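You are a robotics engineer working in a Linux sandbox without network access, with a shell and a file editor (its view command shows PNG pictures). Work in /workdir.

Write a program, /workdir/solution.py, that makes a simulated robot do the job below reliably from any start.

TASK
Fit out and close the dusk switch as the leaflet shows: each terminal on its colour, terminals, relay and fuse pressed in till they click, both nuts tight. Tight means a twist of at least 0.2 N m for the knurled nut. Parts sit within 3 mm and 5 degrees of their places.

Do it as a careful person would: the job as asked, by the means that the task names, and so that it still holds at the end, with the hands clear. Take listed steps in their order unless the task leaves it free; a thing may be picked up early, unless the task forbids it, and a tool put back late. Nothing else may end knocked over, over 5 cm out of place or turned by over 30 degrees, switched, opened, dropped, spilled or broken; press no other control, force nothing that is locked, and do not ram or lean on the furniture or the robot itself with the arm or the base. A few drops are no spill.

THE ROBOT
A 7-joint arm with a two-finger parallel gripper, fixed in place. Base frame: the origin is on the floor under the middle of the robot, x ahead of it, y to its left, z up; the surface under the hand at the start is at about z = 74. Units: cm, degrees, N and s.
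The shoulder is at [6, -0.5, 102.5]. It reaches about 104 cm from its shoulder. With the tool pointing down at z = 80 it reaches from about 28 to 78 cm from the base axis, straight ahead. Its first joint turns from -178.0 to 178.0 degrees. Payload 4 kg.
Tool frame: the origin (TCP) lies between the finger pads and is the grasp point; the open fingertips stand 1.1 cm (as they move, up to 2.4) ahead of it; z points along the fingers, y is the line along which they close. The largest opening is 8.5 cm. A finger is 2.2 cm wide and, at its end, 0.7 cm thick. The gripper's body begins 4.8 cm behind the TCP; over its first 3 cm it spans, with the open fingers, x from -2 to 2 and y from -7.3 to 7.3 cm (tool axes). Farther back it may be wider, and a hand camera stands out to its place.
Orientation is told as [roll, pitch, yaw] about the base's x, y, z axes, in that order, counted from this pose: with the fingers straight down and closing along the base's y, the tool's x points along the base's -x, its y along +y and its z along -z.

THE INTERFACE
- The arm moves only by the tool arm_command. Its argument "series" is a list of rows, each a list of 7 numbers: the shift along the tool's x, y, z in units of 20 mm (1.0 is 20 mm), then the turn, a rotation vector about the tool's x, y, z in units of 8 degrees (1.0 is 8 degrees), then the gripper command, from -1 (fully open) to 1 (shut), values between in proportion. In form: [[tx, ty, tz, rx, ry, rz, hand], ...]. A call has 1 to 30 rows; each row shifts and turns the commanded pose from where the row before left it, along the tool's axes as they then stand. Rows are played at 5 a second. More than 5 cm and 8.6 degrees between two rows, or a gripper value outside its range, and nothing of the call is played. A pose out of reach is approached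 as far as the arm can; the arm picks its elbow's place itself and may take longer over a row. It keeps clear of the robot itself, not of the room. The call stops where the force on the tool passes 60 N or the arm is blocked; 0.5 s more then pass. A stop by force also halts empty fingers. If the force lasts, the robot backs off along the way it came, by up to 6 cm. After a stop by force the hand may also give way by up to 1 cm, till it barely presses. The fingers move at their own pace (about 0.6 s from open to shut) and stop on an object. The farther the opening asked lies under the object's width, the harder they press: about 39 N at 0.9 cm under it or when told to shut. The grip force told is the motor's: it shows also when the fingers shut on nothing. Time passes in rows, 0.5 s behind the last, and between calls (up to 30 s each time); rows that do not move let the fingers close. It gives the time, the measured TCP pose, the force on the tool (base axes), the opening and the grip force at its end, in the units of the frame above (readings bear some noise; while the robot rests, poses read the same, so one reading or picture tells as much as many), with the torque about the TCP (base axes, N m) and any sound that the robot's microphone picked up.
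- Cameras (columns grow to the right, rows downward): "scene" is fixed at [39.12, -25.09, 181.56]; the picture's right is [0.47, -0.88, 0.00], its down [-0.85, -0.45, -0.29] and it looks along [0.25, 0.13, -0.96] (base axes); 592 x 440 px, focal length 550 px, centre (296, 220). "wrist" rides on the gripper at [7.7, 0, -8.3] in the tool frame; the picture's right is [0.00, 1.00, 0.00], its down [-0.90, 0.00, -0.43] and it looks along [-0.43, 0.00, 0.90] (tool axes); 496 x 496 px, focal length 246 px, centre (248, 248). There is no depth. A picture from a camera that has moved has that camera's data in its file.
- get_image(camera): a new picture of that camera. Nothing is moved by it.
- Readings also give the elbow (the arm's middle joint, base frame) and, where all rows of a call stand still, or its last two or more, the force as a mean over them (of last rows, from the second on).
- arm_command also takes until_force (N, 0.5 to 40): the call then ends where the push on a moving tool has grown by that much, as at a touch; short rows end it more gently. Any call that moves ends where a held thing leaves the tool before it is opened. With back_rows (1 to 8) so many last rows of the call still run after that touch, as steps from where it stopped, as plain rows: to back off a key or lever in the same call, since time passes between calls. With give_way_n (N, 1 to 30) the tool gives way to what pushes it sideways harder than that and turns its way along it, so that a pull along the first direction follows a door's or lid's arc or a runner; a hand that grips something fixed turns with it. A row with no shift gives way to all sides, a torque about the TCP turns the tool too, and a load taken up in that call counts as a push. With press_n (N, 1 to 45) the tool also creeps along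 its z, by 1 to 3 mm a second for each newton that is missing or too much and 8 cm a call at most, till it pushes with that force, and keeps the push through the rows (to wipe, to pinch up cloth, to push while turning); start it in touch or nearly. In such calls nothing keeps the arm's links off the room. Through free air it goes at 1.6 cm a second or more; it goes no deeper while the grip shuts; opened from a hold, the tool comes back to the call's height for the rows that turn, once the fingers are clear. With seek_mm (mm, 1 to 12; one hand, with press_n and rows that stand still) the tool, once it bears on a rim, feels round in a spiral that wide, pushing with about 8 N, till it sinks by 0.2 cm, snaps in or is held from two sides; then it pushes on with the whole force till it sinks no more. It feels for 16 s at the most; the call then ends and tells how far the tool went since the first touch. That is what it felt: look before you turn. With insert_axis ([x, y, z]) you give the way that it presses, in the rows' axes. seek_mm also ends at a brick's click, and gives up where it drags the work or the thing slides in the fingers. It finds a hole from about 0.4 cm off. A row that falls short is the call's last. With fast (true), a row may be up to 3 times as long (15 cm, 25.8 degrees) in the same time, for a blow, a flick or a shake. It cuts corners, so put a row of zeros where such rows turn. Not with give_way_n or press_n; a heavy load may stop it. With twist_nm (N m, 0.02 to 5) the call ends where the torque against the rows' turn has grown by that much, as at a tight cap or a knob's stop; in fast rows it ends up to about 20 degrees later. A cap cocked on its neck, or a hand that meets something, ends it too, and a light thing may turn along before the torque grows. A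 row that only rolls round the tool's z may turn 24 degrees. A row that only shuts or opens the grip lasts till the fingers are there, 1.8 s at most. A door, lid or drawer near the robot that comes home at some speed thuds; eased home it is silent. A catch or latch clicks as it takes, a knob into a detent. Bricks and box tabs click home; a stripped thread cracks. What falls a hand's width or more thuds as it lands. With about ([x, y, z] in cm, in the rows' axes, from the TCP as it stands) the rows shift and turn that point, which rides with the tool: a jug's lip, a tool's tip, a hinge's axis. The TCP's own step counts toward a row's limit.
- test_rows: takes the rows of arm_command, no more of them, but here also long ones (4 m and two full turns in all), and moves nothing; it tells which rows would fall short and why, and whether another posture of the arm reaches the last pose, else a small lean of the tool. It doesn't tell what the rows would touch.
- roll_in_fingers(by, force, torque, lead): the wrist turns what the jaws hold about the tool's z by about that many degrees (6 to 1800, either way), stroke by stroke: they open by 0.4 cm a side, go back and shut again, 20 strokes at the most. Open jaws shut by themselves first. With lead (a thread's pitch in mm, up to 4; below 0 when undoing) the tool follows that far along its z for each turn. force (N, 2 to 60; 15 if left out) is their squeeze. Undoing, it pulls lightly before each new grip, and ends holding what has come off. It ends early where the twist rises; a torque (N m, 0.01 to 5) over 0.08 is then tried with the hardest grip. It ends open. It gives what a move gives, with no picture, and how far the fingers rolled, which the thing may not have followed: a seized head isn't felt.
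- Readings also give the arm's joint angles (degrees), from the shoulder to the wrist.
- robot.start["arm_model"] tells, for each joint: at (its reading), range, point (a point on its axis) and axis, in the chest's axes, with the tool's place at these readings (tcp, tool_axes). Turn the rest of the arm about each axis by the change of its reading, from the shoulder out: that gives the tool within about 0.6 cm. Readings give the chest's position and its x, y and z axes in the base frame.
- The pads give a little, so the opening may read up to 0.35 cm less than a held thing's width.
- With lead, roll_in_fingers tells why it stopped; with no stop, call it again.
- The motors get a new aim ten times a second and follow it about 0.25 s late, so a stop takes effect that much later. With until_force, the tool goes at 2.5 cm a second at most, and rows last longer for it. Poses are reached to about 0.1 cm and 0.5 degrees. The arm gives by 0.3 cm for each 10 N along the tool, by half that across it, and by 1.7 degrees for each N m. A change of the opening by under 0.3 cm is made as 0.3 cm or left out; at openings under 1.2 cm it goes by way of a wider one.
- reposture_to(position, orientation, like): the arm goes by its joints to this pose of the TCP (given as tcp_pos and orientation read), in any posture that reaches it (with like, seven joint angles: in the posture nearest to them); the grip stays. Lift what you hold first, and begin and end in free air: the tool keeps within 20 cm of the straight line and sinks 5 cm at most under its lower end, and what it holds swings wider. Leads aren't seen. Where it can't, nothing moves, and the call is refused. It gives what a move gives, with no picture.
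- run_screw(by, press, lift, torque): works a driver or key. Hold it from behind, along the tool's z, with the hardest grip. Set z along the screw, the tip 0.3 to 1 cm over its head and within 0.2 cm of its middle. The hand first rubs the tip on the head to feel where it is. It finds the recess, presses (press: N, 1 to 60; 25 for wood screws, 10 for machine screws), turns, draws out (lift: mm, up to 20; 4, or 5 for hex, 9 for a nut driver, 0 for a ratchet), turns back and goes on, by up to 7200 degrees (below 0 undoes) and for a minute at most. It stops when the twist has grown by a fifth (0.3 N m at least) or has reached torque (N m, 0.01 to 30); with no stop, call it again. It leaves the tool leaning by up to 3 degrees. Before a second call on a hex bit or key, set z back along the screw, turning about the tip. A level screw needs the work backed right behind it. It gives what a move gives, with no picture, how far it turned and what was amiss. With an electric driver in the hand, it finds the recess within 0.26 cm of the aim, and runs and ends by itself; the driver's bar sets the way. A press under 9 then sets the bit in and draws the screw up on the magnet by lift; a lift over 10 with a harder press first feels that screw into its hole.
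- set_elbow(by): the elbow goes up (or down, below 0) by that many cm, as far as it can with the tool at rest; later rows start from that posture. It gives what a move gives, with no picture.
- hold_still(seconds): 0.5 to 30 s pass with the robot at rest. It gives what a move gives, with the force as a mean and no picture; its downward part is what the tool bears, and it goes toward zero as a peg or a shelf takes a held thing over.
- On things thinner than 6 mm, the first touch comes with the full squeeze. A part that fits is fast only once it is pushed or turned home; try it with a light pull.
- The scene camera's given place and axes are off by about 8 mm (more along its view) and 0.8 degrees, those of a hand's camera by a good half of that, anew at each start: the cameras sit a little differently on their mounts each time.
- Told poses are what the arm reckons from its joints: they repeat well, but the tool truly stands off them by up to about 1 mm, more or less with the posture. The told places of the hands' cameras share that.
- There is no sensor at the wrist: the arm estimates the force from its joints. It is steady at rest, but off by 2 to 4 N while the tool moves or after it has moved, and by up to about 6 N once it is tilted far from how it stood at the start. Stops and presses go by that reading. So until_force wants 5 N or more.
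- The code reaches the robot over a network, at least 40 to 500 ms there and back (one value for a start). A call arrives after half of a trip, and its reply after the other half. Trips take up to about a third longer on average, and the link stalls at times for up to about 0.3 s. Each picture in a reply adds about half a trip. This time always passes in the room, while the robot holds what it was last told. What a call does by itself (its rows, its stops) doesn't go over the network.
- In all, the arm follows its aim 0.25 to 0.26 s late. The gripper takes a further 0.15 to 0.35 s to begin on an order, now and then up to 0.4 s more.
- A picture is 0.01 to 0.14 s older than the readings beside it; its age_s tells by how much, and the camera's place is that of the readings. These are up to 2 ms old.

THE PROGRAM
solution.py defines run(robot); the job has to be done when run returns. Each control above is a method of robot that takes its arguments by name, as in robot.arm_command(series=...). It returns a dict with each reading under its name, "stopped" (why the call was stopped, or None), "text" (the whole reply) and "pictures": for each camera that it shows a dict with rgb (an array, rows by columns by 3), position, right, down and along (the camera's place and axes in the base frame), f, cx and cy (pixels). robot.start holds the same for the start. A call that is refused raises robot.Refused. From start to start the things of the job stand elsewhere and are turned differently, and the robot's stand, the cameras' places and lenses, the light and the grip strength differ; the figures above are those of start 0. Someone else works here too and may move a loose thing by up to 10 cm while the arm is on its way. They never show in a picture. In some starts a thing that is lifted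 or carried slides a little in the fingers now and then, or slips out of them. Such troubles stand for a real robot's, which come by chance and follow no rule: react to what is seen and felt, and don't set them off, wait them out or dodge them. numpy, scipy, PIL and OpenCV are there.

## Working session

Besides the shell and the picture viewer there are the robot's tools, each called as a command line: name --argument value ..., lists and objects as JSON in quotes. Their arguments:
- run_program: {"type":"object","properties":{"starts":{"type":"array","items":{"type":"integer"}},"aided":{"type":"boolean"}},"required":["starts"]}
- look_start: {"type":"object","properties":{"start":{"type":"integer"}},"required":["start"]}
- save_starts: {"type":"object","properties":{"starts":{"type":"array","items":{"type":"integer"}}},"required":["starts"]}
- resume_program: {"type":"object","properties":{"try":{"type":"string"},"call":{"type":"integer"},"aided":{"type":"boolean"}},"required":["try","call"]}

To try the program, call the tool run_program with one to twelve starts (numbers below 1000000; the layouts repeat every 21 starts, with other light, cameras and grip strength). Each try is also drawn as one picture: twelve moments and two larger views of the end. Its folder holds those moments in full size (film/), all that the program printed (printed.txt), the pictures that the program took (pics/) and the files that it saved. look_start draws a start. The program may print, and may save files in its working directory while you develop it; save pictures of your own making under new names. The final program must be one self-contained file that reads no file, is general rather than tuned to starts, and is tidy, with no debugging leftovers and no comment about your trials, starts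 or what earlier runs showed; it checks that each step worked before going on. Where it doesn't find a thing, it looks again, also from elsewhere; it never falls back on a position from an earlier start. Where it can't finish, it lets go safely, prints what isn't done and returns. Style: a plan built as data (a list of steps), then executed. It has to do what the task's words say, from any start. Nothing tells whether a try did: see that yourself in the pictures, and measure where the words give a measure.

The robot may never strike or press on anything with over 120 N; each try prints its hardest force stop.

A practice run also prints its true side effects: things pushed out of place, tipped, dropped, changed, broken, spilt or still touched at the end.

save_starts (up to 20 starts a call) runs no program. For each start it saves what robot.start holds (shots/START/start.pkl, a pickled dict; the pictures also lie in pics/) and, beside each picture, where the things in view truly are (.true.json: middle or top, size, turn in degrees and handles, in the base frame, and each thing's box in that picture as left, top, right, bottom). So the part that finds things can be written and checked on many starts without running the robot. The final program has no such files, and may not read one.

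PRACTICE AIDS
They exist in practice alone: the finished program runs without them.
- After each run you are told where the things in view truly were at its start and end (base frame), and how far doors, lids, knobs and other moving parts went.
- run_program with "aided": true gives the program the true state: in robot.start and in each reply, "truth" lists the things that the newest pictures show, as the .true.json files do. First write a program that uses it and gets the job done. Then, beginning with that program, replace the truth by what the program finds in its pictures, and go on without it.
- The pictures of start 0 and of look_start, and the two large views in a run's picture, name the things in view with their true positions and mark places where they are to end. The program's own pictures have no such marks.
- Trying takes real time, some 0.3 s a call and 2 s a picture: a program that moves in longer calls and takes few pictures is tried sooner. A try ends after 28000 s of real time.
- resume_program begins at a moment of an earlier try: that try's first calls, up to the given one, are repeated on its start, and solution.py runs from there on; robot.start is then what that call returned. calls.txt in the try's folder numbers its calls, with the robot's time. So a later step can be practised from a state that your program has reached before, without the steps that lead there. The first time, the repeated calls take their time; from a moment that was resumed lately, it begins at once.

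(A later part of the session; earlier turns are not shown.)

```bash
cd /workdir; cat src/d_arm*
```

```text
# ----------------------------------------------------------------------------- the arm
DOWN = turn(Y, 180)
CAMERA_IN_TOOL = shift(7.69, 0, -8.29) @ turn(Y, -25.47) @ turn(Z, 90)
WIDE_OPEN = 8.5
OUTWARD_GIVE = 0.009
ROCKING = np.array([0, 0, 0, -0.15, 0, 0.15, 0.15, 0, -0.15, 0])


class Trouble(Exception):
    """A step didn't work out; it may be tried again."""


class NoWay(Trouble):
    """The arm has no free way to a pose; nothing was moved."""


def spin(axes, angles):
    """Rotation matrices about one axis by many angles (radians)."""
    return Rotation.from_rotvec(np.multiply.outer(angles, axes)).as_matrix()


class Kinematics:
    """The arm's joints, from the model that the robot tells."""

    def __init__(self, start, world):
        self.world = world
        model = start['arm_model']
        chest = pose(np.array(start['chest axes']).T, start['chest position'])
        self.zero = np.array(model['at'])
        self.limits = np.array(model['range'])
        self.limits[0] = -112, 112
        self.points = apply(chest, model['point'])
        self.axes = np.array([unit(chest[:3, :3] @ axis) for axis in model['axis']])
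        self.tool = chest @ pose(Rotation.from_matrix(np.array(model['tool_axes']).T).as_matrix(), model['tcp'])
        self.shoulder = np.r_[self.points[0, :2], self.points[1, 2]]
        self.upper, self.fore, self.hand = 42.08, 31.43, 30.95

    def forward(self, q):
        """Tool poses, joint points and joint axes for rows of joint angles."""
        T = np.tile(np.eye(4), (len(q), 1, 1))
        points, axes = [], []
        for point, axis, angles in zip(self.points, self.axes, np.radians(q - self.zero).T):
            points.append(T[:, :3, :3] @ point + T[:, :3, 3])
            axes.append(T[:, :3, :3] @ axis)
            step = np.tile(np.eye(4), (len(q), 1, 1))
            step[:, :3, :3] = spin(axis, angles)
            step[:, :3, 3] = point - step[:, :3, :3] @ point
            T = T @ step
        return T @ self.tool, np.stack(points, 1), np.stack(axes, 1)

    def postures(self, T):
        """Elbow-up postures for a tool pose, one for each swing of the elbow, and how awkward each is."""
        swing = np.radians(np.arange(-60, 61, 10))
        span = T[:3, 3] - self.hand * T[:3, 2] - self.shoulder
        far = np.linalg.norm(span)
        bend = (far ** 2 - self.upper ** 2 - self.fore ** 2) / (2 * self.upper * self.fore)
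        if not -0.75 < bend < np.cos(np.radians(16)):
            return np.zeros((len(swing), 7)), np.full(len(swing), np.inf)
        ahead = span / far
        up = unit(Z - ahead[2] * ahead)
        along = (self.upper ** 2 - self.fore ** 2 + far ** 2) / (2 * far)
        elbow = ahead * along + np.sqrt(self.upper ** 2 - along ** 2) * (
            np.outer(np.cos(swing), up) + np.outer(np.sin(swing), np.cross(ahead, up)))
        R, q = np.tile(np.eye(3), (len(swing), 1, 1)), []
        for sense, link in ((1, elbow), (-1, span - elbow), (-1, T[:3, 2])):
            d = np.einsum('nji,nj->ni', R, np.broadcast_to(link, elbow.shape))
            about, off = np.arctan2(d[:, 1], d[:, 0]), np.arctan2(np.hypot(d[:, 0], d[:, 1]), d[:, 2])
            R = R @ spin(Z, about) @ spin(Y, off)
            q += [sense * about, off]
        d = R.transpose(0, 2, 1) @ T[:3, 0]
        q = np.degrees(np.stack(q + [-np.arctan2(-d[:, 1], -d[:, 0])], 1))
        room = np.minimum(q - self.limits[:, 0], self.limits[:, 1] - q).min(1)
        cost = swing ** 2 + np.exp((12 - room) / 6) + np.exp((18 - q[:, 5]) / 6) + np.exp((bend - 0.95) / 0.04)
        cost += 0.5 * np.radians(q[:, 2]) ** 2 + 0.2 * np.radians(q[:, 4]) ** 2
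        elbow += self.shoulder
        off_walls = np.minimum(self.world.off_walls(elbow), self.world.off_walls(self.shoulder + span))
        return q, np.where((room > 7) & (elbow[:, 2] > TABLE + 25) & (off_walls > 9), cost, np.inf)

    def effort(self, *poses):
        """How awkward it is to pass these poses in one posture; infinite where that can't be done."""
        return self.passage(poses)[1].min()

    def passage(self, poses):
        q, cost = self.postures(poses[0])
        for T in poses[1:]:
            other, other_cost = self.postures(T)
            cost = np.where(np.abs(other - q).max(1) < 75, np.maximum(cost, other_cost), np.inf)
        return q, cost

    def exact(self, q, T):
        """The joint angles near q that put the tool at T."""
        for _ in range(5):
            (now,), (points,), (axes,) = self.forward(q[None])
            error = np.r_[(T[:3, 3] - now[:3, 3]) / 30, Rotation.from_matrix(T[:3, :3] @ now[:3, :3].T).as_rotvec()]
            J = np.r_[np.cross(axes, now[:3, 3] - points).T / 30, axes.T]
            q = q + np.degrees(J.T @ np.linalg.solve(J @ J.T + 1e-4 * np.eye(6), error))
        return q


class World:
    """Where the things stand, as far as they have been seen, and the seats of the parts that are fitted."""

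    def __init__(self):
        self.things = {}
        self.fitted = {}
        self.middle = None

    def put(self, name, shape, T, views=()):
        self.things[name] = Thing(name, shape, T, tuple(views))

    def move(self, name, T):
        """Gives a thing a new pose; what is fitted to the case goes with it."""
        self.things[name].pose = T
        for part, seat in self.fitted.items():
            self.things[part].pose = self.things['case'].pose @ seat

    def mark_fitted(self, part, seat):
        self.fitted[part.name] = seat
        self.put(part.name, part.kind.shape, self.things['case'].pose @ seat)

    def missing(self):
        return [part for part in PARTS.values() if part.name not in self.things]

    def loose(self):
        return [thing for thing in self.others(*self.fitted) if thing.name in PARTS]

    def others(self, *names):
        return [thing for name, thing in self.things.items() if name not in names]

    def off_walls(self, points):
        """How far points are from what may stand behind and beside the table, in whose middle the case is."""
        if self.middle is None:
            return np.full(points.shape[:-1], np.inf)
        off = points - self.middle
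        return np.minimum(36 - off[..., 0], 65 - np.abs(off[..., 1]))

    def at_work(self, points):
        """Which points are on the part of the table where things of the job can be."""
        off = points - self.middle
        return (np.abs(off[..., 0] + 6) < 32) & (np.abs(off[..., 1]) < 50) & (np.linalg.norm(points[..., :2], axis=-1) < 98)

    def over_case(self, point):
        return bool((np.abs(apply(inv(self.things['case'].pose), point))[:2] < (8, 7)).all())

    def ground(self, point):
        """The height of the table or board under a point."""
        boards = [thing for thing in self.others() if thing.name.endswith('board')]
        return TABLE + BOARD_TOP * any((np.abs(apply(inv(b.pose), point)) < b.shape.high)[:2].all() for b in boards)

    def clearance(self, shape, T, ignore=(), enough=3.0):
        """The least distance of a shape from the table, the walls and the things, counted up to enough."""
        things, back = self.others(*ignore), inv(T)
        corners = apply(T, shape.corners)
        least = min(enough, corners[:, 2].min() - TABLE, self.off_walls(corners).min())
        middles = np.reshape([apply(back @ thing.pose, thing.shape.middle) for thing in things], (-1, 3))
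        for thing, away in zip(things, shape.distance(middles)):
            if least >= 0 and away - thing.shape.radius < least:
                between = back @ thing.pose
                least = thing.shape.nearest(apply(inv(between), shape.probes), least)
                least = shape.nearest(apply(between, thing.shape.corners), least)
        return least


class Arm:
    """Moves the tool and keeps the newest readings."""

    def __init__(self, robot, world):
        self.robot, self.world = robot, world
        self.kinematics = Kinematics(robot.start, world)
        self.camera = Camera()
        self.reading = robot.start
        self.asked = WIDE_OPEN
        self.load = None
        self.heard = ''
        self.bumps = 0

    @property
    def tool(self):
        R = Rotation.from_euler('xyz', self.reading['orientation'], degrees=True).as_matrix()
        return pose(R, self.reading['tcp_pos']) @ DOWN

    @property
    def opening(self):
        return self.reading['gripper_width']

    @property
    def clicked(self):
        """Whether something has snapped home, and not come out again, since the sounds were last forgotten."""
        return self.heard.rfind('snap') > self.heard.rfind('pop')

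    @property
    def joints(self):
        return np.array(self.reading['joint angles'])

    def call(self, control, **arguments):
        try:
            self.reading = getattr(self.robot, control)(**arguments)
        except self.robot.Refused as refusal:
            raise NoWay(f'{control} was refused: {refusal}') from refusal
        self.heard += str(self.reading.get('heard', ''))
        self.bumps += 'passed its limit' in str(self.reading['stopped'])
        return self.reading

    def play(self, rows, **options):
        """Plays rows of six numbers (cm and degrees in the tool's axes) with the present grip."""
        grip = float(np.clip(1 - 2 * self.asked / WIDE_OPEN, -1, 1))
        series = [[float(v) for v in np.asarray(row) / (2, 2, 2, 8, 8, 8)] + [grip] for row in rows]
        return self.call('arm_command', series=series, **options)

    def rest(self, rows=2, **options):
        return self.play(np.zeros((rows, 6)), **options)

    def grip(self, opening):
        self.asked = float(np.clip(opening, 0, WIDE_OPEN))
        return self.rest(4)

    def line(self, T, step=2.5, **options):
        """Goes straight to a pose by steps of at most that many cm; tells whether it went without a stop."""
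        now = self.tool
        distance, angle = gap(now, T)
        count = int(np.clip(np.ceil(max(distance / step, angle / 5)), 1, 30))
        twist = Rotation.from_matrix(now[:3, :3].T @ T[:3, :3]).as_rotvec() / count
        stride = now[:3, :3].T @ (T[:3, 3] - now[:3, 3]) / count
        rows = [np.r_[Rotation.from_rotvec(-k * twist).apply(stride), np.degrees(twist)] for k in range(count)]
        return not self.play(rows, **options)['stopped']

    def settle(self, T, tolerance=0.06, step=2.5):
        """Goes straight to a pose in free air and corrects what the joints' friction leaves over."""
        for _ in range(4):
            if not self.line(T, step):
                raise Trouble(f"the arm stopped on its way: {self.reading['stopped']}")
            distance, angle = gap(self.tool, T)
            if distance < tolerance and angle < 0.5:
                break
        if distance > 0.3 or angle > 1.5:
            raise Trouble('the arm fell short of a pose')

    def rise(self, height):
        self.line(shift(height * Z) @ self.tool, 1.0)

    def push(self, forces, is_home):
        """Presses along the tool with one force after another till the thing is home; tells whether it is.

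        Under load the arm gives outward, which tips the thing and jams it. So each stage steers back over the
        point of the first touch, and the later ones rock about it.
        """
        touch, outward = self.tool[:3, 3], unit(self.tool[:3, 3] * (1, 1, 0)) @ self.tool[:3, :2]
        rows, steered, borne = np.zeros((len(ROCKING), 6)), np.zeros(6), 0
        for force in forces:
            if not is_home():
                rows[:, :2] = np.outer(ROCKING * (borne > 0), outward)
                rows[0, :2] += apply(inv(self.tool), touch)[:2] - OUTWARD_GIVE * (force - borne) * outward
                self.play(rows, press_n=force)
                steered, borne = steered + rows.sum(0), force
        if borne:
            self.play(np.outer([1 / 3, 1 / 3, 1 / 3, 0, 0], -steered), press_n=2)
        return is_home()

    def clearance(self, T, opening=None, ignore=(), enough=3.0):
        """The room around the hand, and around what it holds, at a tool pose."""
        hand = hand_shape(round(self.opening if opening is None else opening, 1))
        room = self.world.clearance(hand, T, ignore, enough)
        if self.load:
            room = self.world.clearance(self.load.shape, T @ self.load.pose, ignore, room)
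        return room

    def sweep_is_clear(self, q0, q1):
        """Whether the even turn of all joints from one posture to another passes through free air."""
        count = int(np.abs(q1 - q0).max() / 6) + 4
        tools = self.kinematics.forward(np.linspace(q0, q1, count))[0]
        path = tools[:, :3, 3]
        if np.linalg.norm(path - np.linspace(path[0], path[-1], count), axis=1).max() > 16:
            return False
        if path[:, 2].min() < min(path[0, 2], path[-1, 2]) - 4:
            return False
        room = min(2.5, 0.8 * self.clearance(tools[0]), 0.8 * self.clearance(tools[-1]))
        return room > 0.4 and all(self.clearance(T, enough=room) >= room for T in tools[1:-1])

    def routes(self, q):
        """Chains of postures from the present one to q, the shortest first."""
        ends = []
        for posture in (self.joints, q):
            T = self.kinematics.forward(posture[None])[0][0]
            raised = [shift(0, 0, up) @ shift(-inward * unit(T[:3, 3] * (1, 1, 0))) @ T
                      for up, inward in ((7, 2), (14, 8))]
            ends.append([[]] + [[self.kinematics.exact(posture, R)] for R in raised if self.kinematics.effort(R) < np.inf])
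        homes = [np.array([np.clip((self.joints[0] + q[0]) / 2, -30, 30), 15, 0, 88, 0, 77, roll])
                 for roll in ((self.joints[6] + q[6]) / 2, 0)]
        for middle in ([], homes[:1], homes[1:]):
            for first, last in itertools.product(*ends):
                yield first + middle + last + [q]

    def travel(self, T, *onward):
        """Goes through free air to T, in a posture that also suits the poses that are to follow."""
        postures, costs = self.kinematics.passage((T, *onward))
        costs = costs + np.abs(postures - self.joints).max(1) / 400
        for k in np.argsort(costs)[:min(3, np.isfinite(costs).sum())]:
            for route in self.routes(self.kinematics.exact(postures[k], T)):
                if all(self.sweep_is_clear(a, b) for a, b in zip([self.joints] + route, route)):
                    with contextlib.suppress(NoWay):
                        for q in route:
                            self.reposture(q)
                        return
        raise NoWay('there is no free way for the arm')

    def go_home(self):
        """Goes to a posture high over the front of the table."""
        q = np.array([np.clip(heading(self.tool[:3, 3]), -30, 30), 15, 0, 88, 0, 77, self.joints[6]])
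        self.reposture(q)

    def reposture(self, q):
        """Turns the joints to a posture; a long way that the robot refuses is gone in halves."""
        T = self.kinematics.forward(q[None])[0][0]
        angles = Rotation.from_matrix((T @ DOWN)[:3, :3]).as_euler('xyz', degrees=True)
        try:
            self.call('reposture_to', position=T[:3, 3].tolist(), orientation=angles.tolist(), like=q.tolist())
        except NoWay:
            if np.abs(q - self.joints).max() < 60:
                raise
            self.reposture((q + self.joints) / 2)
            self.reposture(q)
        if self.reading['stopped'] or gap(self.tool, T)[0] > 1.5:
            raise Trouble(f"the arm didn't arrive: {self.reading['stopped']}")

    def picture(self):
        self.rest(1)
        picture = self.robot.get_image(camera='wrist')['pictures']['wrist']
        return View(picture, self.camera, self.tool, self.opening)

    def view_poses(self, point, bearing, slant, distance, rolls):
        """Tool poses from which the camera sees a point, slanted from the vertical towards a bearing."""
        towards = apply(turn(Z, bearing) @ turn(Y, slant), Z)
        eye = shift(point + distance * towards) @ turn(apply(turn(Z, bearing), Y), slant)
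        aims = ((4, 0), (20, 0), (16, 22), (16, -22)) if distance < 30 else ((20, 0),)
        for roll, (pitch, side) in itertools.product(rolls, aims):
            yield eye @ turn(Z, roll) @ DOWN @ turn(Z, 90) @ turn(X, -pitch) @ turn(Y, side) @ inv(CAMERA_IN_TOOL)

    def look(self, point, bearing, slant, distance, rolls=range(0, 360, 20)):
        """A picture of a point from about that side, or None where the arm can't get there."""
        for slant, distance in ((slant, distance), (slant, distance + 3), (0.6 * slant, distance + 5)):
            options = []
            for T in self.view_poses(np.asarray(point, float), bearing, slant, distance, rolls):
                cost = self.kinematics.effort(T) + gap(self.tool, T)[1] / 60 + (lean(T @ DOWN) / 30) ** 2
                options += [(cost, T)] if cost < np.inf else []
            for _, T in sorted(options, key=lambda option: option[0])[:25]:
                if self.clearance(T) > 2:
                    with contextlib.suppress(NoWay):
                        self.travel(T)
                        return self.picture()
        return None
```

```bash
cd /workdir; cat src/f_scout*
```

```text
# ----------------------------------------------------------------------------- looking around
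LEVEL_ROLLS = (-20, 0, 20, 160, 180, 200)
CLOSE_SIDES = ((180, 30), (65, 30), (295, 30), (0, 30), (125, 45), (235, 45), (180, 5))
CASE_SIDES = ((180, 30, 300), (90, 22, 40), (0, 10, 130), (270, 22, 220))
BOARDS = {'electrics board': ELECTRICS_BOARD, 'closing board': CLOSING_BOARD}


class Scout:
    """Finds the things of the job with the hand camera and keeps the world up to date."""

    def __init__(self, arm):
        self.arm, self.world = arm, arm.world
        self.bays = {}

    def pictures(self, *looks):
        views = [view for view in (self.arm.look(*look) for look in looks) if view]
        if not views:
            raise Trouble('the arm has no free way to a view')
        return views

    def assembly(self):
        """The shape of the case with what has been fitted to it."""
        shapes = [(CASE, np.zeros(3)), *((PARTS[name].kind.shape, seat[:3, 3]) for name, seat in self.world.fitted.items())]
        return Shape(np.concatenate([shape.solids + np.r_[place, 0, 0, 0, 0] for shape, place in shapes]),
                     [shape.edges + place for shape, place in shapes], spacing=CASE.spacing)

    def track(self, name, views):
        """Whether the pictures show a large thing about where it was; a small shift is followed."""
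        thing = self.world.things.get(name)
        if not thing:
            return False
        support, T = best_fit(thing.shape, [thing.pose], views, blockers=self.world.others(name))
        if support < 0.4 or np.greater(gap(T, thing.pose), (1, 4)).any():
            return False
        if np.greater(gap(T, thing.pose), (0.2, 1)).any():
            self.world.move(name, T)
        return True

    def find_case(self):
        """Finds the leaflet and the case from afar, then measures the case from close by."""
        for y in (-12, 10, -34):
            views = self.pictures(((66, y, TABLE), 180, 28, 46, LEVEL_ROLLS), ((78, y, TABLE), 180, 42, 46, LEVEL_ROLLS))
            if not self.bays:
                self.arm.camera.balance(views[:1], GRID_POINTS[20:130:3, ::3].reshape(-1, 3) + TABLE * Z)
            support, T = find_leaflet(views)
            if support > 0.4:
                self.world.put('leaflet', LEAFLET, T)
            pale = top_view(views[:1], 'pale', TABLE + 1.5, self.world.others(*PARTS, *BOARDS))
            guesses = [flat_pose(x, y, TABLE, yaw + quarter) for x, y, yaw in find_rectangles(pale, (17, 13.6))
                       for quarter in (0, 90, 180, 270)]
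            support, T = best_fit(self.assembly(), guesses, views[:1], blockers=self.world.loose())
            if support > 0.35 and self.measure_case(T):
                return
        raise Trouble("the case wasn't found")

    def view_case(self):
        """Pictures of the case from four sides; they are kept with it, to tell later what has fallen into it."""
        case = self.world.things['case']
        case.views = self.pictures(*((case.pose[:3, 3] + 2 * Z, bearing, slant, 22, (roll - 20, roll, roll + 20))
                                     for bearing, slant, roll in CASE_SIDES))
        return case.views

    def measure_case(self, T):
        """Fits the case and the camera's seat to pictures from four sides, and reads the bays' colours."""
        earlier = dict(self.world.things), self.world.middle, self.arm.camera.seat
        self.world.put('case', CASE, T)
        self.world.middle = T[:3, 3]
        views, shape, loose = self.view_case(), self.assembly(), self.world.loose()
        T = fit_edges(shape, T, views, (3, 3, 0.05, 0, 0, 0.5), (14, 12, 10, 8, 6, 4, 3, 2, 2, 1.5), loose, calibrate=not self.bays)
        if len(views) < 3 or edge_support(shape, T, views, loose) < 0.45:
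            self.world.things, self.world.middle, self.arm.camera.seat = earlier
            return False
        self.world.move('case', T)
        if not self.bays:
            bare_table = T[:3, 3] + np.array(list(itertools.product((-16, -14, -12, 12, 14, 16), range(-7, 8), [0])))
            self.arm.camera.balance(views, bare_table, self.world.others())
            self.bays = max((dict(zip(order, BAYS_X)) for order in itertools.permutations(('yellow', 'black', 'red'))),
                            key=lambda bays: sum(self.mark_support(colour, x, views) for colour, x in bays.items()))
        return True

    def mark_support(self, colour, x, views):
        """How much of a colour the floor shows on both sides of a bay."""
        case = self.world.things['case']
        points = apply(case.pose, [(x + dx, y, FLOOR + 0.05) for dx in (-0.3, 0, 0.3) for y in (-2.5, -2.2, 2.2, 2.5)])
        return sum(sample(view.tint(colour), view.pixels(points)[None])[0] @ in_sight(view, points, [case]) for view in views)

    def lid_sightings(self, views):
        """Fits of the lid: lying flat, by its pale top; then anyhow, by its dark collar, also on the case."""
        pale = top_view(views, 'pale', TABLE + 3.4, self.world.others(*PARTS, *BOARDS))
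        for x, y, yaw in find_rectangles(pale, (14, 9)):
            yield best_fit(LID, [flat_pose(x, y, TABLE + z, yaw) for z in (0, BOARD_TOP)], views, (3, 3, 0.5, 0.02, 0.02, 0.5))
        yield fit_lid(find_blobs(views, 'black', self.world, range(2, 9), ())[:8], views)
        views = self.pictures(*((self.world.middle + 4 * Z, bearing, slant, 30) for bearing, slant, _ in CASE_SIDES))
        collars = find_blobs(views, 'black', self.world, range(4, 9), ())
        yield fit_lid([spot for spot in collars if np.linalg.norm(spot - self.world.middle) < 17][:8], views)

    def find_lid(self, views):
        self.world.things.pop('lid', None)
        for support, T in self.lid_sightings(views):
            if support > 0.4:
                self.world.put('lid', LID, T)
                if self.inspect(PARTS['lid']):
                    return True
        return False

    def find_boards(self, views):
        places = find_rectangles(top_view(views, 'board', TABLE + BOARD_TOP, self.world.others(*PARTS, *BOARDS)), (22, 28), 4)
        for name in BOARDS:
            if not self.track(name, views):
                self.world.things.pop(name, None)
        for name, shape in BOARDS.items():
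            if name not in self.world.things:
                taken = [self.world.things[other].pose[:2, 3] for other in BOARDS if other in self.world.things]
                guesses = [flat_pose(x, y, TABLE, yaw + half) for x, y, yaw in places for half in (0, 180)
                           if all(np.linalg.norm(other - (x, y)) > 20 for other in taken)]
                support, T = best_fit(shape, guesses, views, blockers=self.world.others())
                if support > 0.45:
                    self.world.put(name, shape, T)

    def close_ups(self, spot, distance=17):
        """Pictures of a spot from one side after another."""
        for bearing, slant in CLOSE_SIDES:
            view = self.arm.look(spot, heading(spot) + bearing, slant, distance)
            if view and in_sight(view, spot[None] + 1.2 * unit(view.eye - spot), self.world.others(*PARTS))[0]:
                yield view

    def inspect(self, part):
        """Measures a part anew from close by; it is struck from the world if it isn't near its last place."""
        guess, kind, views = self.world.things[part.name].pose, part.kind, []
        middle = apply(guess, kind.body[:3])
        for view in self.close_ups(middle, 14 + 2 * kind.body[3:6].max()):
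            views.append(view)
            if len(views) >= 2:
                found = refit(kind, part.colour, guess, views, self.world, [part.name])
                merit, T = prefer_level(kind, part.colour, found, views, self.world, [part.name])
                if merit > (0.72 if kind is LID_KIND or self.world.over_case(middle) else 0.85) and kind.same(T, guess, 1, 15):
                    self.world.put(part.name, kind.shape, T, views)
                    return True
            if len(views) >= 3:
                break
        del self.world.things[part.name]
        return part.name != 'lid' and self.identify(part.colour, middle, views) and part.name in self.world.things

    def identify(self, colour, spot, views=()):
        """Looks which missing part of that colour lies at a spot, and puts it into the world."""
        wanted = {part.kind: part for part in reversed(self.world.missing()) if part.colour == colour}
        views, more = list(views), self.close_ups(spot)
        merit = 0
        while view := next(more, None):
            views.append(view)
            if len(views) >= 3:
                (merit, T, lead), kind = max(((locate(kind, colour, spot, views, self.world), kind) for kind in wanted),
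                                             key=lambda found: found[0][0])
                if merit < 0.6 or (merit > 0.85 and lead > 0.06) or len(views) >= 6:
                    break
        if merit < 0.78 or any(np.linalg.norm(thing.pose[:3, 3] - T[:3, 3]) < 1 for thing in self.world.others()):
            return False
        self.world.put(wanted[kind].name, kind.shape, T, views)
        return True

    def seems_gone(self, part, views):
        """Whether the pictures that show a small part's place show nothing of its colour there."""
        points = apply(self.world.things[part.name].pose, part.kind.skin[0] * 0.7)
        shown = [sample(view.tint(part.colour), view.pixels(points)[None]).mean() for view in views
                 if in_sight(view, points[::20], self.world.others(part.name)).all()]
        return bool(shown) and max(shown) < -0.4

    def search_rounds(self):
        """Looks at the table: on both sides of the case first, then from other sides and farther off."""
        centre = self.world.things['case'].pose[:3, 3]
        yield [(centre + (2, y, 0), bearing, 14, 36, rolls) for y in (25, -25)
               for bearing, rolls in ((200, (80, 90, 100)), (160, (260, 270, 280)))]
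        yield [(centre + (x, y, 0), bearing, 25, 30) for x, y, bearing in ((2, 25, 130), (-16, 0, 90), (2, -25, 230))]
        yield [(centre + (x, y, 0), 180 + 2 * y, 20, 30) for x in (-15, 12) for y in (40, 14, -14, -40)]

    def clues(self, views, levels, blockers):
        """Colours of missing parts with spots where they show, for as long as such parts are missing."""
        for colour in dict.fromkeys(part.colour for part in self.world.missing() if part.name != 'lid'):
            for spot in find_blobs(views, colour, self.world, levels, blockers)[:6]:
                if (any(part.colour == colour for part in self.world.missing())
                        and all(np.linalg.norm(thing.pose[:3, 3] - spot) > 1.6 for thing in self.world.loose())):
                    yield colour, spot

    def search_case(self):
        """Looks for missing parts in and on the case, by what has changed there since its last pictures."""
        case, views = self.world.things['case'], []
        for earlier in case.views:
            self.arm.travel(earlier.tool)
            views.append(self.arm.picture())
            views[-1].discount(earlier, case.pose[:3, 3] + 2.5 * Z)
        levels = (0.8, 1.6, 7.4) if 'lid' in self.world.fitted else np.arange(0.8, 5.7, 0.8)
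        for colour, spot in self.clues(views, levels, ()):
            if np.linalg.norm(spot - case.pose[:3, 3]) < 14:
                self.identify(colour, spot, views)

    def survey(self):
        """Makes sure that the world knows where everything is; the hand stays high till the lid is found."""
        if not self.bays:
            self.find_case()
        for looks in self.search_rounds():
            views = self.pictures(*looks)
            if not ('lid' in self.world.fitted or self.track('lid', views) or self.find_lid(views)):
                continue
            if not self.track('case', views):
                self.find_case()
            self.find_boards(views)
            for thing in self.world.loose():
                if thing.name != 'lid' and self.seems_gone(PARTS[thing.name], views):
                    self.inspect(PARTS[thing.name])
            tall = [thing for thing in self.world.others() if thing.name in ('case', 'lid', 'leaflet')]
            for colour, spot in self.clues(views, (0.9, 1.7, 2.5), tall):
                self.identify(colour, spot)
            if self.world.missing():
                self.search_case()
            if not self.world.missing() and BOARDS.keys() <= self.world.things.keys():
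                return
```

```bash
cd /workdir; cat src/g_plan*
```

```text
# ----------------------------------------------------------------------------- choosing grasps
# Play on each side of the open fingers and room around the hand, the most generous first.
MARGINS = ((0.6, 0.4), (0.45, 0.25), (0.3, 0.12), (0.2, 0.08))
STEEPEST = 66
EASY = 2.5


@dataclass
class Move:
    """Takes a part by a grasp (the tool's pose in its frame) to a goal, with the openings before and after.

    A final move ends in the part's seat. A pinch holds the part anyhow, and only serves to fetch it.
    """
    grasp: np.ndarray
    width: float
    opening: float
    release: float
    goal: np.ndarray
    final: bool = False
    pinch: bool = False


def way_up(tool):
    """The steepest way up that stays between the fingers."""
    return unit(Z - tool[2, 1] * tool[:3, 1])


def hover_over(tool):
    """The pose from which the hand comes to a grasp, with the part in the camera's sight."""
    return shift(3 * way_up(tool)) @ tool @ shift(0, 0, -2.5)


def pinches(kind, T):
    """Tool poses that close on a part from any side, with their widths; the squarest and deepest first."""
    middle, found = apply(T, kind.body[:3]), []
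    points = apply(T, kind.shape.probes) - middle
    for yaw, roll, pitch in itertools.product(range(0, 360, 10), (0, -5, 5, -10, 10, -16, 16, -24, 24), (0, -20, 20, -40, 40)):
        aim = turn(Z, yaw) @ DOWN @ turn(X, roll) @ turn(Y, pitch)
        local, askew = points @ aim[:3, :3], np.arccos(min(1, np.abs(aim[:3, 1] @ T[:3, :3]).max()))
        for side in (0, -0.6, 0.6, -1.2, 1.2):
            width = np.ptp(local[np.abs(local[:, 0] - side) < 1.3, 1])
            across, along = local[np.abs(local[:, 0] - side) < 1.0, 1:].T
            if not len(across) or not width - 0.2 < np.ptp(across) < WIDE_OPEN - 1.2:
                continue
            first_touch = max(along[across < across.min() + 0.3].min(), along[across > across.max() - 0.3].min())
            for overlap in (1.2, 0.8, 0.55, 0.3):
                reach = shift(side, (across.min() + across.max()) / 2, first_touch + overlap - fingertip(width))
                cost = 3 * askew - 0.6 * overlap + abs(pitch) / 100 + 0.4 * abs(side)
                found.append((cost, shift(middle) @ aim @ reach, width))
    return [pinch[1:] for pinch in sorted(found, key=itemgetter(0))]


class Planner:
    """Finds the next move that brings a part nearer to its seat: to it, onto its feet, or to a better place."""

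    def __init__(self, arm):
        self.kinematics, self.world = arm.kinematics, arm.world
        self.failed_grips, self.used_spots = [], []
        self.known_fits, self.spots = {}, []

    def next_move(self, part, seats):
        """The roomiest move or, for a part just put down, the one that gets it farthest; None if it can't be gripped."""
        T = self.world.things[part.name].pose
        T = shift(0, 0, max(0, TABLE - apply(T, part.kind.shape.corners)[:, 2].min())) @ T
        self.prepare(part, T)
        stands = self.stands(part)
        at_seat = next((margin for margin in MARGINS
                        if any(self.transfer(part, seat, [seat], margin, margin, final=True) for seat in seats[:2])), None)
        if not at_seat:
            raise Trouble(f"the hand has no room at the {part.name}'s place")

        def seating(margin, start):
            return self.transfer(part, start, seats, margin, at_seat, final=True)

        def standing(margin, start):
            return self.transfer(part, start, stands, margin, margin, functools.partial(seating, margin))

        def bedding(margin, start, ahead=True):
            onward = functools.partial(standing, margin) if ahead else None
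            moves = (self.transfer(part, start, beds, margin, margin, onward) for beds in self.beds(part, start))
            return next(filter(None, moves), None)

        ways = seating, standing, bedding
        options = list(itertools.product(MARGINS[:-1], ways))
        if self.used_spots and np.linalg.norm(self.used_spots[-1] - T[:3, 3]) < 1.5:
            options.sort(key=lambda option: ways.index(option[1]))
        move = next(filter(None, (way(margin, T) for margin, way in options)), None)
        return move or bedding(MARGINS[1], T, ahead=False) or self.fetch(part, T)

    def regrip(self, part, seats):
        """A move that takes hold of a part which already sticks in its seat."""
        T = self.world.things[part.name].pose
        self.prepare(part, T)
        self.failed_grips.clear()
        seat = min(seats, key=lambda seat: gap(T, seat)[1])
        for margin in MARGINS:
            if move := self.transfer(part, T, [seat], margin, margin, final=True):
                return move
        raise Trouble(f"the hand has no room at the {part.name}'s place")

    def prepare(self, part, T):
        """Forgets what was worked out for an earlier state of the table, and chooses free spots near the part."""
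        places = np.array([(x, self.world.middle[1] + y, TABLE) for x in range(33, 60, 3) for y in range(-39, 40, 3)])
        clear = np.min([thing.shape.distance(apply(inv(thing.pose), places + Z)) for thing in self.world.others(part.name)], 0)
        merit = (np.minimum(clear - part.kind.shape.high[:2].max(), 8) - 0.03 * np.linalg.norm(places - T[:3, 3], axis=1)
                 - 0.2 * np.abs(np.linalg.norm(places[:, :2], axis=1) - 48)
                 - 2 * sum(np.linalg.norm(places - spot, axis=1) < 6 for spot in self.used_spots[:-1]))
        self.known_fits, self.spots = {}, []
        for spot in places[np.argsort(-merit)]:
            if len(self.spots) < 4 and all(np.linalg.norm(spot - other) > 9 for other in self.spots):
                self.spots.append(spot)

    def effort(self, tool):
        return self.kinematics.effort(shift(3 * Z) @ hover_over(tool), tool)

    def put_down(self, part, goals, grasp, width):
        """The goal at which the hand can most easily let go of a part held by that grasp, or None."""
        ranked = sorted((self.effort(goal @ grasp) + (lean(goal @ grasp @ DOWN) / 45) ** 2 + k / 100, k) for k, goal in enumerate(goals))
        return next((goals[k] for cost, k in ranked if cost < 2 * EASY and self.hand_fits(part, goals[k] @ grasp, width, MARGINS[2])), None)

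    def fetch(self, part, T):
        """A move that pinches a part which can't be grasped squarely, and puts it down at a free spot as it lies."""
        goals = self.rests(part, pose(T[:3, :3]), range(0, 360, 30))
        for (tool, width), margin in itertools.product(pinches(part.kind, T), MARGINS[1::2]):
            if self.can_grip(part, tool, width, margin):
                goal = self.put_down(part, goals, inv(T) @ tool, width)
                if goal is not None:
                    return Move(inv(T) @ tool, width, width + 2 * margin[0], width + 0.6, goal, pinch=True)
        return None

    def stroke(self, part):
        """A tool pose that sets the shut fingertips on a part, and a free way to drag the part along."""
        T = self.world.things[part.name].pose
        top = np.r_[T[:2, 3], apply(T, outline(part.kind.body)[:, 0])[:, 2].max()]
        for yaw, bearing, x, y in RANDOM.uniform((0, 0, -1, -0.6), (360, 360, 1, 0.6), (3000, 4)):
            tool = flat_pose(*top, yaw) @ DOWN @ shift(x, y, -fingertip(0))
            way = shift(apply(turn(Z, bearing), 1.3 * X))
            if (self.world.clearance(part.kind.shape, shift(0.2 * Z) @ way @ T, [part.name]) > 0
                    and all(self.can_grip(part, end, 0, MARGINS[3]) for end in (tool, way @ tool))):
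                return tool, way
        raise Trouble(f'there is no way to grip the {part.name}')

    def aside(self, part, T, grasp, width):
        """A move that puts a held part down on whichever side suits the hand, or lets it go just over the table."""
        self.prepare(part, T)
        goals = [] if part.kind is FUSE_KIND else self.stands(part)
        goals += [*itertools.chain(*self.beds(part, T)), *self.rests(part, pose(T[:3, :3]), range(0, 360, 45))]
        for height in (0, 0.4, 1, 2.5):
            goal = self.put_down(part, [shift(height * Z) @ goal for goal in goals], grasp, width)
            if goal is not None:
                return Move(grasp, width, width + 0.6, width + 0.6, goal, pinch=True)
        raise Trouble(f'there is no place to put the {part.name} down')

    def rests(self, part, stance, yaws):
        """Poses in which the part rests on the free spots, turned by yaws from the robot's line of sight."""
        height = -apply(stance, part.kind.shape.corners)[:, 2].min()
        poses = [shift(spot + height * Z) @ turn(Z, heading(spot) + yaw) @ stance for spot in self.spots for yaw in yaws]
        return [T for T in poses if self.world.clearance(part.kind.shape, shift(Z) @ T, [part.name]) > 0.9]

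    def stands(self, part):
        """Poses in which the part stands upright; the fuse does so only in the board's slot."""
        if part.kind is FUSE_KIND:
            board = self.world.things.get('electrics board')
            return [board.pose @ FUSE_POCKET @ twin for twin in part.kind.twins] if board else []
        return self.rests(part, np.eye(4), range(0, 360, 30))

    def beds(self, part, T):
        """For each side that the part can lie on, its present one first: poses with its top to the left or right."""
        for side in sorted(part.kind.sides, key=lambda side: -T[2, :3] @ side):
            top = unit(Z - side[2] * side)
            yield self.rests(part, pose(np.array([top, np.cross(side, top), side])), (100, -100, 125, -125, 75, -75))

    def candidates(self, part, start, goal, final):
        """Indices of the grasps that keep the hand over the table at both poses, the most promising first."""
        grasps = part.kind.grasps
        cost = -grasps.firmness
        for T, steepest in ((start, STEEPEST), (goal, 1 if final else STEEPEST)):
            rows = T[2] @ grasps.tools
            leans = np.degrees(np.arccos(np.clip(-rows[:, 2], -1, 1)))
            floor = max(apply(T, part.kind.shape.corners)[:, 2].min(), TABLE)
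            allowed = leans < steepest
            for width in np.unique(grasps.widths):
                these = allowed & (grasps.widths == width)
                allowed[these] = (rows[these, :3] @ hand_shape(round(width, 1)).corners.T).min(1) + rows[these, 3] > floor + 0.13
            cost = np.where(allowed, cost + 0.25 * (leans / 60) ** 2, np.inf)
        return np.argsort(cost)[:np.isfinite(cost).sum()]

    def hand_fits(self, part, tool, width, margin):
        """Whether the hand, shut on the part and open, has room at a pose and on its way there."""
        key = (tool.tobytes(), margin)
        if key not in self.known_fits:
            play, room = margin
            raised, hover = shift(room * way_up(tool)) @ tool, hover_over(tool)
            places = [(raised, room), (tool, 0.08)] + [(shift(k * (hover - raised)[:3, 3]) @ raised, room) for k in (0.3, 0.6, 1)]
            self.known_fits[key] = all(self.world.clearance(hand_shape(round(opening, 1)), T, [part.name], least) >= least
                                       for T, least in places for opening in (width + 2 * play, width))
        return self.known_fits[key]

    def can_grip(self, part, tool, width, margin):
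        return (not any(np.less(gap(tool, failed), (1, 12)).all() for failed in self.failed_grips)
                and self.effort(tool) < EASY and self.hand_fits(part, tool, width, margin))

    def transfer(self, part, start, goals, margin, goal_margin, onward=None, final=False):
        """The best move from a pose to one of some goals that all have the same side up, or None."""
        grasps = part.kind.grasps
        efforts, prospects = {}, {}

        def effort(k, tool):
            key = (k, *np.round(tool[:3, :3], 2).ravel())
            if key not in efforts:
                efforts[key] = self.effort(tool)
            return efforts[key]

        def has_prospects(k):
            if k not in prospects:
                prospects[k] = onward is None or onward(goals[k]) is not None
            return prospects[k]

        for index in self.candidates(part, start, goals[0], final)[:2500] if goals else ():
            grasp, width = grasps.tools[index], grasps.widths[index]
            if effort(None, start @ grasp) > EASY or not self.can_grip(part, start @ grasp, width, margin):
                continue
            ranked = sorted((effort(k, goal @ grasp) + gap(start, goal)[1] / 500 + k / 100, k) for k, goal in enumerate(goals))
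            for k in (k for cost, k in ranked if cost < EASY + 0.5 and prospects.get(k, True)):
                if self.hand_fits(part, goals[k] @ grasp, width, goal_margin) and has_prospects(k):
                    return Move(grasp, width, width + 2 * margin[0], width + 2 * goal_margin[0], goals[k], final)
        return None
```

```bash
cd /workdir; cat src/h_job* src/i_run*
```

```text
# ----------------------------------------------------------------------------- handling the parts
NEAR_REACHES, FAR_REACHES = (5, 4, 3, 2, 1.5), (12, 9, 7, 5, 4, 3, 2, 1.5)

# What may have become of a held part: the handicap of each guess, how far the part has slid down between the pads,
# its freedom in the tool's axes (or about the way down, if it has slid) and how far its edges are looked for.
HELD_FITS = ((0, 0, (0.08, 0.03, 0.02, 0.01, 0.04, 0.02), (2, 1.5, 1.5)),
             (0.09, 0.35, (0.015, 0.03, 0.15, 0.01, 0.03, 0.02), NEAR_REACHES),
             (0.12, 0.7, (0.015, 0.03, 0.15, 0.01, 0.03, 0.02), NEAR_REACHES),
             (0.14, 0, (0.3, 0.03, 0.02, 0.01, 0.08, 0.02), NEAR_REACHES),
             (0.3, 0, (0.5, 0.03, 0.5, 0.01, 0.3, 0.02), FAR_REACHES))


class Hand:
    """Picks parts up, carries them under the camera's eye and puts them down."""

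    def __init__(self, arm, planner):
        self.arm, self.world, self.planner = arm, arm.world, planner

    def grasp(self, part, move):
        """Takes the part by the planned grasp, after a last look from right over it."""
        arm, thing = self.arm, self.world.things[part.name]
        tool = thing.pose @ move.grasp
        self.planner.failed_grips.append(tool)
        arm.travel(shift(3 * Z) @ hover_over(tool), tool)
        arm.grip(move.opening)
        arm.settle(hover_over(tool), 0.2)
        view, others = arm.picture(), self.world.others(part.name)
        if (skin_support(part.kind, thing.pose, [view], part.colour, others) < -0.3
                and edge_support(thing.shape, thing.pose, [view], others) < 0.35):
            raise Trouble(f"the {part.name} isn't where it was")
        freedom = LEVEL if is_level(thing.pose) else FREE
        thing.pose = fit_edges(part.kind.shape, thing.pose, [*thing.views[-3:], view], freedom, (2, 1.5), others)
        tool = thing.pose @ move.grasp
        if not arm.line(shift(0.4 * way_up(tool)) @ tool, until_force=14):
            raise Trouble(f'the hand met something on its way to the {part.name}')
        arm.settle(tool)
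        arm.grip(0 if move.pinch else move.width - 1)
        del self.world.things[part.name]
        self.check_hold(part, move)
        held = inv(arm.tool) @ thing.pose
        if not move.pinch:
            held[1, 3] = inv(move.grasp)[1, 3]
        arm.load = Thing(part.name, part.kind.shape, held)

    def lift(self, part, move):
        arm, tool = self.arm, self.arm.tool
        if part.kind is FUSE_KIND and lean(tool @ arm.load.pose) < 60 and self.world.ground(tool[:3, 3]) > TABLE:
            self.work_loose(part, move)
        arm.line(shift(6 * way_up(tool)) @ tool, 1.2)
        self.check_hold(part, move)
        self.planner.failed_grips.clear()
        if not move.pinch:
            self.sight(part, move)

    def work_loose(self, part, move):
        """Lifts the fuse a little and rocks it for as long as the board, whose walls its blades can pinch, hangs on it."""
        arm, board = self.arm, self.world.things['electrics board']
        gripped, foot = arm.tool, arm.tool @ arm.load.pose @ shift(0, 0, part.kind.shape.low[2] + 0.5)
        lifted = shift(1.6 * Z)
        arm.line(lifted @ gripped, 0.4)
        for _ in range(5):
            support, T = best_fit(board.shape, [board.pose], [arm.picture()], blockers=self.world.others(board.name))
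            if support > 0.45:
                board.pose = T
                return
            for angle in (12, -12, 12, -12, 0):
                arm.line(lifted @ foot @ turn(X, angle) @ inv(foot) @ gripped)
        arm.line(gripped, 0.4, until_force=8)
        self.let_go(part, move)
        raise Trouble(f'the {part.name} is stuck to the board')

    def check_hold(self, part, move):
        least = self.arm.asked + 0.4 if move.pinch else move.width - 0.45
        if not least < self.arm.opening < move.width + 0.25:
            raise Trouble(f"the {part.name} isn't held as it should be")

    def sight(self, part, move, host=None):
        """Measures how the part sits in the hand and, in the same picture, where the host of its goal stands."""
        arm, shape = self.arm, part.kind.shape
        view, tool = arm.picture(), arm.tool
        up = way_up(tool)
        upright = np.c_[np.cross(tool[:3, 1], up), tool[:3, 1], up]
        fits = [fit_edges(shape, shift(-slide * up) @ tool @ arm.load.pose, [view], freedom, reaches,
                          axes=upright if slide else tool[:3, :3]) for _, slide, freedom, reaches in HELD_FITS]
        traced = np.array([edges_traced(shape, T, view) for T in fits])
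        T = fits[np.argmax(traced / max(traced.max(), 1) - [guess[0] for guess in HELD_FITS])]
        arm.load.pose = inv(tool) @ T
        if host:
            host = self.world.things[host]
            blockers = [Thing(part.name, shape, T), *self.world.others(host.name)]
            fits = [fit_edges(host.shape, host.pose, [view], (0.3, 0.3, 0.03, 0, 0, 0.02), reaches, blockers)
                    for reaches in (NEAR_REACHES, FAR_REACHES)]
            support, T = max(((edge_support(host.shape, T, [view], blockers), T) for T in fits), key=itemgetter(0))
            if support < 0.45:
                raise Trouble(f"the {host.name} isn't where it was")
            move.goal = T @ inv(host.pose) @ move.goal
            self.world.move(host.name, T)

    def carry(self, move, height):
        tool = move.goal @ inv(self.arm.load.pose)
        self.arm.travel(shift((height + 5.5) * Z) @ tool, tool)

    def align(self, part, move, host, height):
        """Brings the part to that height over its goal, which goes with its host; gives the tool's pose at the goal."""
        arm = self.arm
        for rise in (1, 0, 0, 0):
            self.check_hold(part, move)
            arm.settle(shift((height + rise) * Z) @ move.goal @ inv(arm.load.pose), 0.1 if rise else 0.03, 1.2)
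            self.sight(part, move, host)
            off = gap(arm.tool @ arm.load.pose, shift((height + rise) * Z) @ move.goal)
            if np.less(off, (0.06, 1) if host else (0.3, 3)).all() and not (rise and host):
                break
        tool = move.goal @ inv(arm.load.pose)
        arm.settle(shift(height * Z) @ tool, 0.03, 1.2)
        return tool

    def height_over(self, goal):
        """How far the held part is above its goal."""
        return (self.arm.tool @ self.arm.load.pose - goal)[2, 3]

    def insert(self, part, move, host):
        """Carries the part to its goal on the host and lets it enter there, feeling for the opening if need be."""
        arm, entry = self.arm, part.kind.entry

        def has_entered():
            return arm.clicked or self.height_over(move.goal) < entry - 0.35

        self.carry(move, entry + 0.4)
        self.sight(part, move, host)
        for _ in range(3):
            arm.heard = ''
            arm.line(self.align(part, move, host, entry + 0.4), 0.15, until_force=8)
            if not has_entered():
                arm.rest(2, press_n=12, seek_mm=3, insert_axis=(-Z @ arm.tool[:3, :3]).tolist())
            if move.final and self.height_over(move.goal) < entry - 0.15:
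                arm.push((14, 20), has_entered)
            self.check_hold(part, move)
            if has_entered():
                return
            arm.rise(1.5)
        raise Trouble(f"the {part.name} doesn't enter its place")

    def let_go(self, part, move):
        arm = self.arm
        self.world.put(part.name, part.kind.shape, arm.tool @ arm.load.pose)
        arm.grip(move.release)
        arm.load = None
        arm.line(hover_over(arm.tool), 1.0)

    def set_down(self, part, move):
        """Puts the part down on the table, or the fuse into the board's slot."""
        arm = self.arm
        self.planner.used_spots.append(move.goal[:3, 3])
        if move.pinch:
            self.carry(move, 0)
            tool = move.goal @ inv(arm.load.pose)
            arm.settle(shift(1.5 * Z) @ tool, 0.2)
            arm.line(shift(-0.1 * Z) @ tool, 0.15, until_force=7)
        elif part.kind is FUSE_KIND and lean(move.goal) < 1:
            self.insert(part, move, 'electrics board')
        else:
            self.carry(move, 0.8)
            arm.line(shift(-0.1 * Z) @ self.align(part, move, None, 0.8), 0.15, until_force=7)
        self.let_go(part, move)

    def touch(self, tool, force):
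        """Lowers the shut fingers on to what lies under their tips at a tool pose."""
        arm = self.arm
        arm.travel(shift(6 * Z) @ tool, tool)
        arm.grip(0)
        arm.settle(shift(1.4 * Z) @ tool)
        arm.line(shift(-0.4 * Z) @ tool, 0.2, until_force=force)

    def press(self, part, seat, forces, is_home):
        """Presses on the top of a part that stands in its seat, with the shut fingers."""
        arm = self.arm
        top = seat @ shift(0, 0, part.kind.shape.high[2])
        tools = [top @ turn(Z, yaw) @ DOWN @ shift(0, 0, -fingertip(0)) for yaw in range(0, 360, 90)]
        self.touch(min(tools, key=lambda T: arm.kinematics.effort(T) - 10 * arm.clearance(T, 0, [part.name], 0.6)), 8)
        arm.push(forces, is_home)
        arm.rise(6)
        arm.grip(4)

    def drag(self, part, tool, way):
        """Shifts a part under the fingertips, so that it comes to lie another way."""
        arm = self.arm
        self.touch(tool, 6)
        arm.line(way @ arm.tool, 0.3, press_n=4)
        self.world.move(part.name, way @ self.world.things[part.name].pose)
        arm.rise(6)
        arm.grip(4)

    def recover(self):
        """After a trouble: frees the hand, putting down what it still holds, and rises clear of everything."""
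        arm = self.arm
        if arm.load and arm.opening < arm.asked + 0.4:
            arm.load = None
        if not arm.load and arm.clearance(arm.tool) < 0.5:
            arm.grip(max(arm.opening, arm.asked) + 0.6)
        arm.rise(max(0, TABLE + 14 - arm.tool[2, 3]))
        if arm.load:
            part = PARTS[arm.load.name]
            self.set_down(part, self.planner.aside(part, arm.tool @ arm.load.pose, inv(arm.load.pose), arm.opening))
        arm.grip(4)
        if arm.clearance(arm.tool) < 0.6:
            arm.rise(10)
            arm.go_home()
# ----------------------------------------------------------------------------- the plan and its execution
ATTEMPTS = 8
MOST_BUMPS = 3
THREAD_PITCH = 1.0
TIGHT = 0.35


@dataclass
class Step:
    """Brings a part to its seat, a pose in the case's frame, and makes it fast there by a method of Job."""
    part: Part
    seat: np.ndarray
    fasten: object


class Job:
    """Carries out the steps, each of which checks its own result."""

    def __init__(self, robot):
        self.world = World()
        self.arm = Arm(robot, self.world)
        self.scout = Scout(self.arm)
        self.planner = Planner(self.arm)
        self.hand = Hand(self.arm, self.planner)

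    def place_of(self, step):
        return self.world.things['case'].pose @ step.seat

    def has_entered(self, step):
        """Whether the part, as last seen, sticks in its seat, be it only part of the way."""
        T = self.world.things[step.part.name].pose
        height = np.clip((T - self.place_of(step))[2, 3], 0, step.part.kind.entry - 0.2)
        return step.part.kind.same(T, shift(height * Z) @ self.place_of(step), 0.35, 14)

    def bring(self, step):
        """Regrasps the part till it can be brought to its seat, and lets it enter there; gives that last move."""
        part = step.part
        for _ in range(8):
            if part.name not in self.world.things or not self.scout.inspect(part):
                raise Trouble(f"the {part.name} isn't where it was")
            seats = [self.place_of(step) @ twin for twin in part.kind.twins]
            if self.has_entered(step):
                move = self.planner.regrip(part, seats)
                self.hand.grasp(part, move)
                return move
            move = self.planner.next_move(part, seats)
            if not move:
                self.hand.drag(part, *self.planner.stroke(part))
                continue
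            self.hand.grasp(part, move)
            self.hand.lift(part, move)
            if move.final:
                self.hand.insert(part, move, 'case')
                return move
            self.hand.set_down(part, move)
        raise Trouble(f"the {part.name} can't be turned upright")

    def click_in(self, step, move):
        arm = self.arm
        arm.push((14, 20, 25, 30), lambda: arm.clicked)
        self.hand.let_go(step.part, move)
        if not arm.clicked:
            self.hand.press(step.part, move.goal, (16, 26, 34, 40, 45, 45, 45), lambda: arm.clicked)
        if not arm.clicked:
            raise Trouble(f"the {step.part.name} didn't click")

    def slide_in(self, step, move):
        self.arm.push((10, 16, 24), lambda: self.hand.height_over(move.goal) < 0.12)
        self.hand.let_go(step.part, move)
        self.check_seat(step)

    def screw_on(self, step, move):
        """Runs the nut down till the torque is reached twice in a row."""
        arm, stops = self.arm, 0
        for _ in range(8):
            if stops < 2:
                arm.call('roll_in_fingers', by=1800, force=15, torque=TIGHT, lead=THREAD_PITCH)
                stops = stops + 1 if 'rose to the torque' in str(arm.reading['stopped']) else 0
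        self.hand.let_go(step.part, move)
        self.check_seat(step)
        if stops < 2:
            raise Trouble(f"the {step.part.name} didn't get tight")

    def check_seat(self, step):
        part = step.part
        if not self.scout.inspect(part) or not part.kind.same(self.world.things[part.name].pose, self.place_of(step), 0.25, 8):
            raise Trouble(f"the {part.name} isn't in its place")

    def do(self, step):
        step.fasten(self, step, self.bring(step))
        self.world.mark_fitted(step.part, step.seat)
        self.planner.used_spots.clear()
        self.arm.heard = ''

    def persist(self, action):
        """Tries an action till it works, with a new look round after each trouble; tells whether it worked."""
        for attempt in range(ATTEMPTS):
            try:
                if attempt:
                    self.hand.recover()
                    self.scout.survey()
                action()
                return True
            except Trouble as trouble:
                print(f'Trouble: {trouble}')
                if self.arm.bumps > MOST_BUMPS:
                    break
        return False

    def withdraw(self):
        for action in (self.hand.recover, self.arm.go_home):
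            with contextlib.suppress(Trouble):
                action()


def make_plan(bays):
    """The leaflet's steps; the middle terminal goes first, as the fingers wouldn't fit between the other two."""
    terminals = sorted(bays.items(), key=lambda bay: abs(bay[1] - BAYS_X[1]))
    return [
        *(Step(PARTS[f'{colour} terminal'], shift(x, 0, 3.1), Job.click_in) for colour, x in terminals),
        Step(PARTS['relay'], shift(*RELAY_XY, 4.18), Job.click_in),
        Step(PARTS['fuse'], shift(*FUSE_XY, 3.88), Job.click_in),
        Step(PARTS['first grommet'], shift(NOTCH_X, 0, 2.95), Job.slide_in),
        Step(PARTS['second grommet'], shift(-NOTCH_X, 0, 2.95), Job.slide_in),
        Step(PARTS['lid'], shift(0, 0, WALL_TOP), Job.slide_in),
        Step(PARTS['first nut'], shift(0, STUD_Y, 7.75), Job.screw_on),
        Step(PARTS['second nut'], shift(0, -STUD_Y, 7.75), Job.screw_on),
    ]


def run(robot):
    job = Job(robot)
    job.arm.go_home()
    if job.persist(job.scout.survey):
        for step in make_plan(job.scout.bays):
            if not (job.persist(functools.partial(job.do, step)) and job.persist(job.scout.view_case)):
                break
    job.withdraw()
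    undone = [name for name in PARTS if name not in job.world.fitted]
    print('Not fitted: ' + ', '.join(undone) if undone else 'The dusk switch is fitted out and closed.')
```

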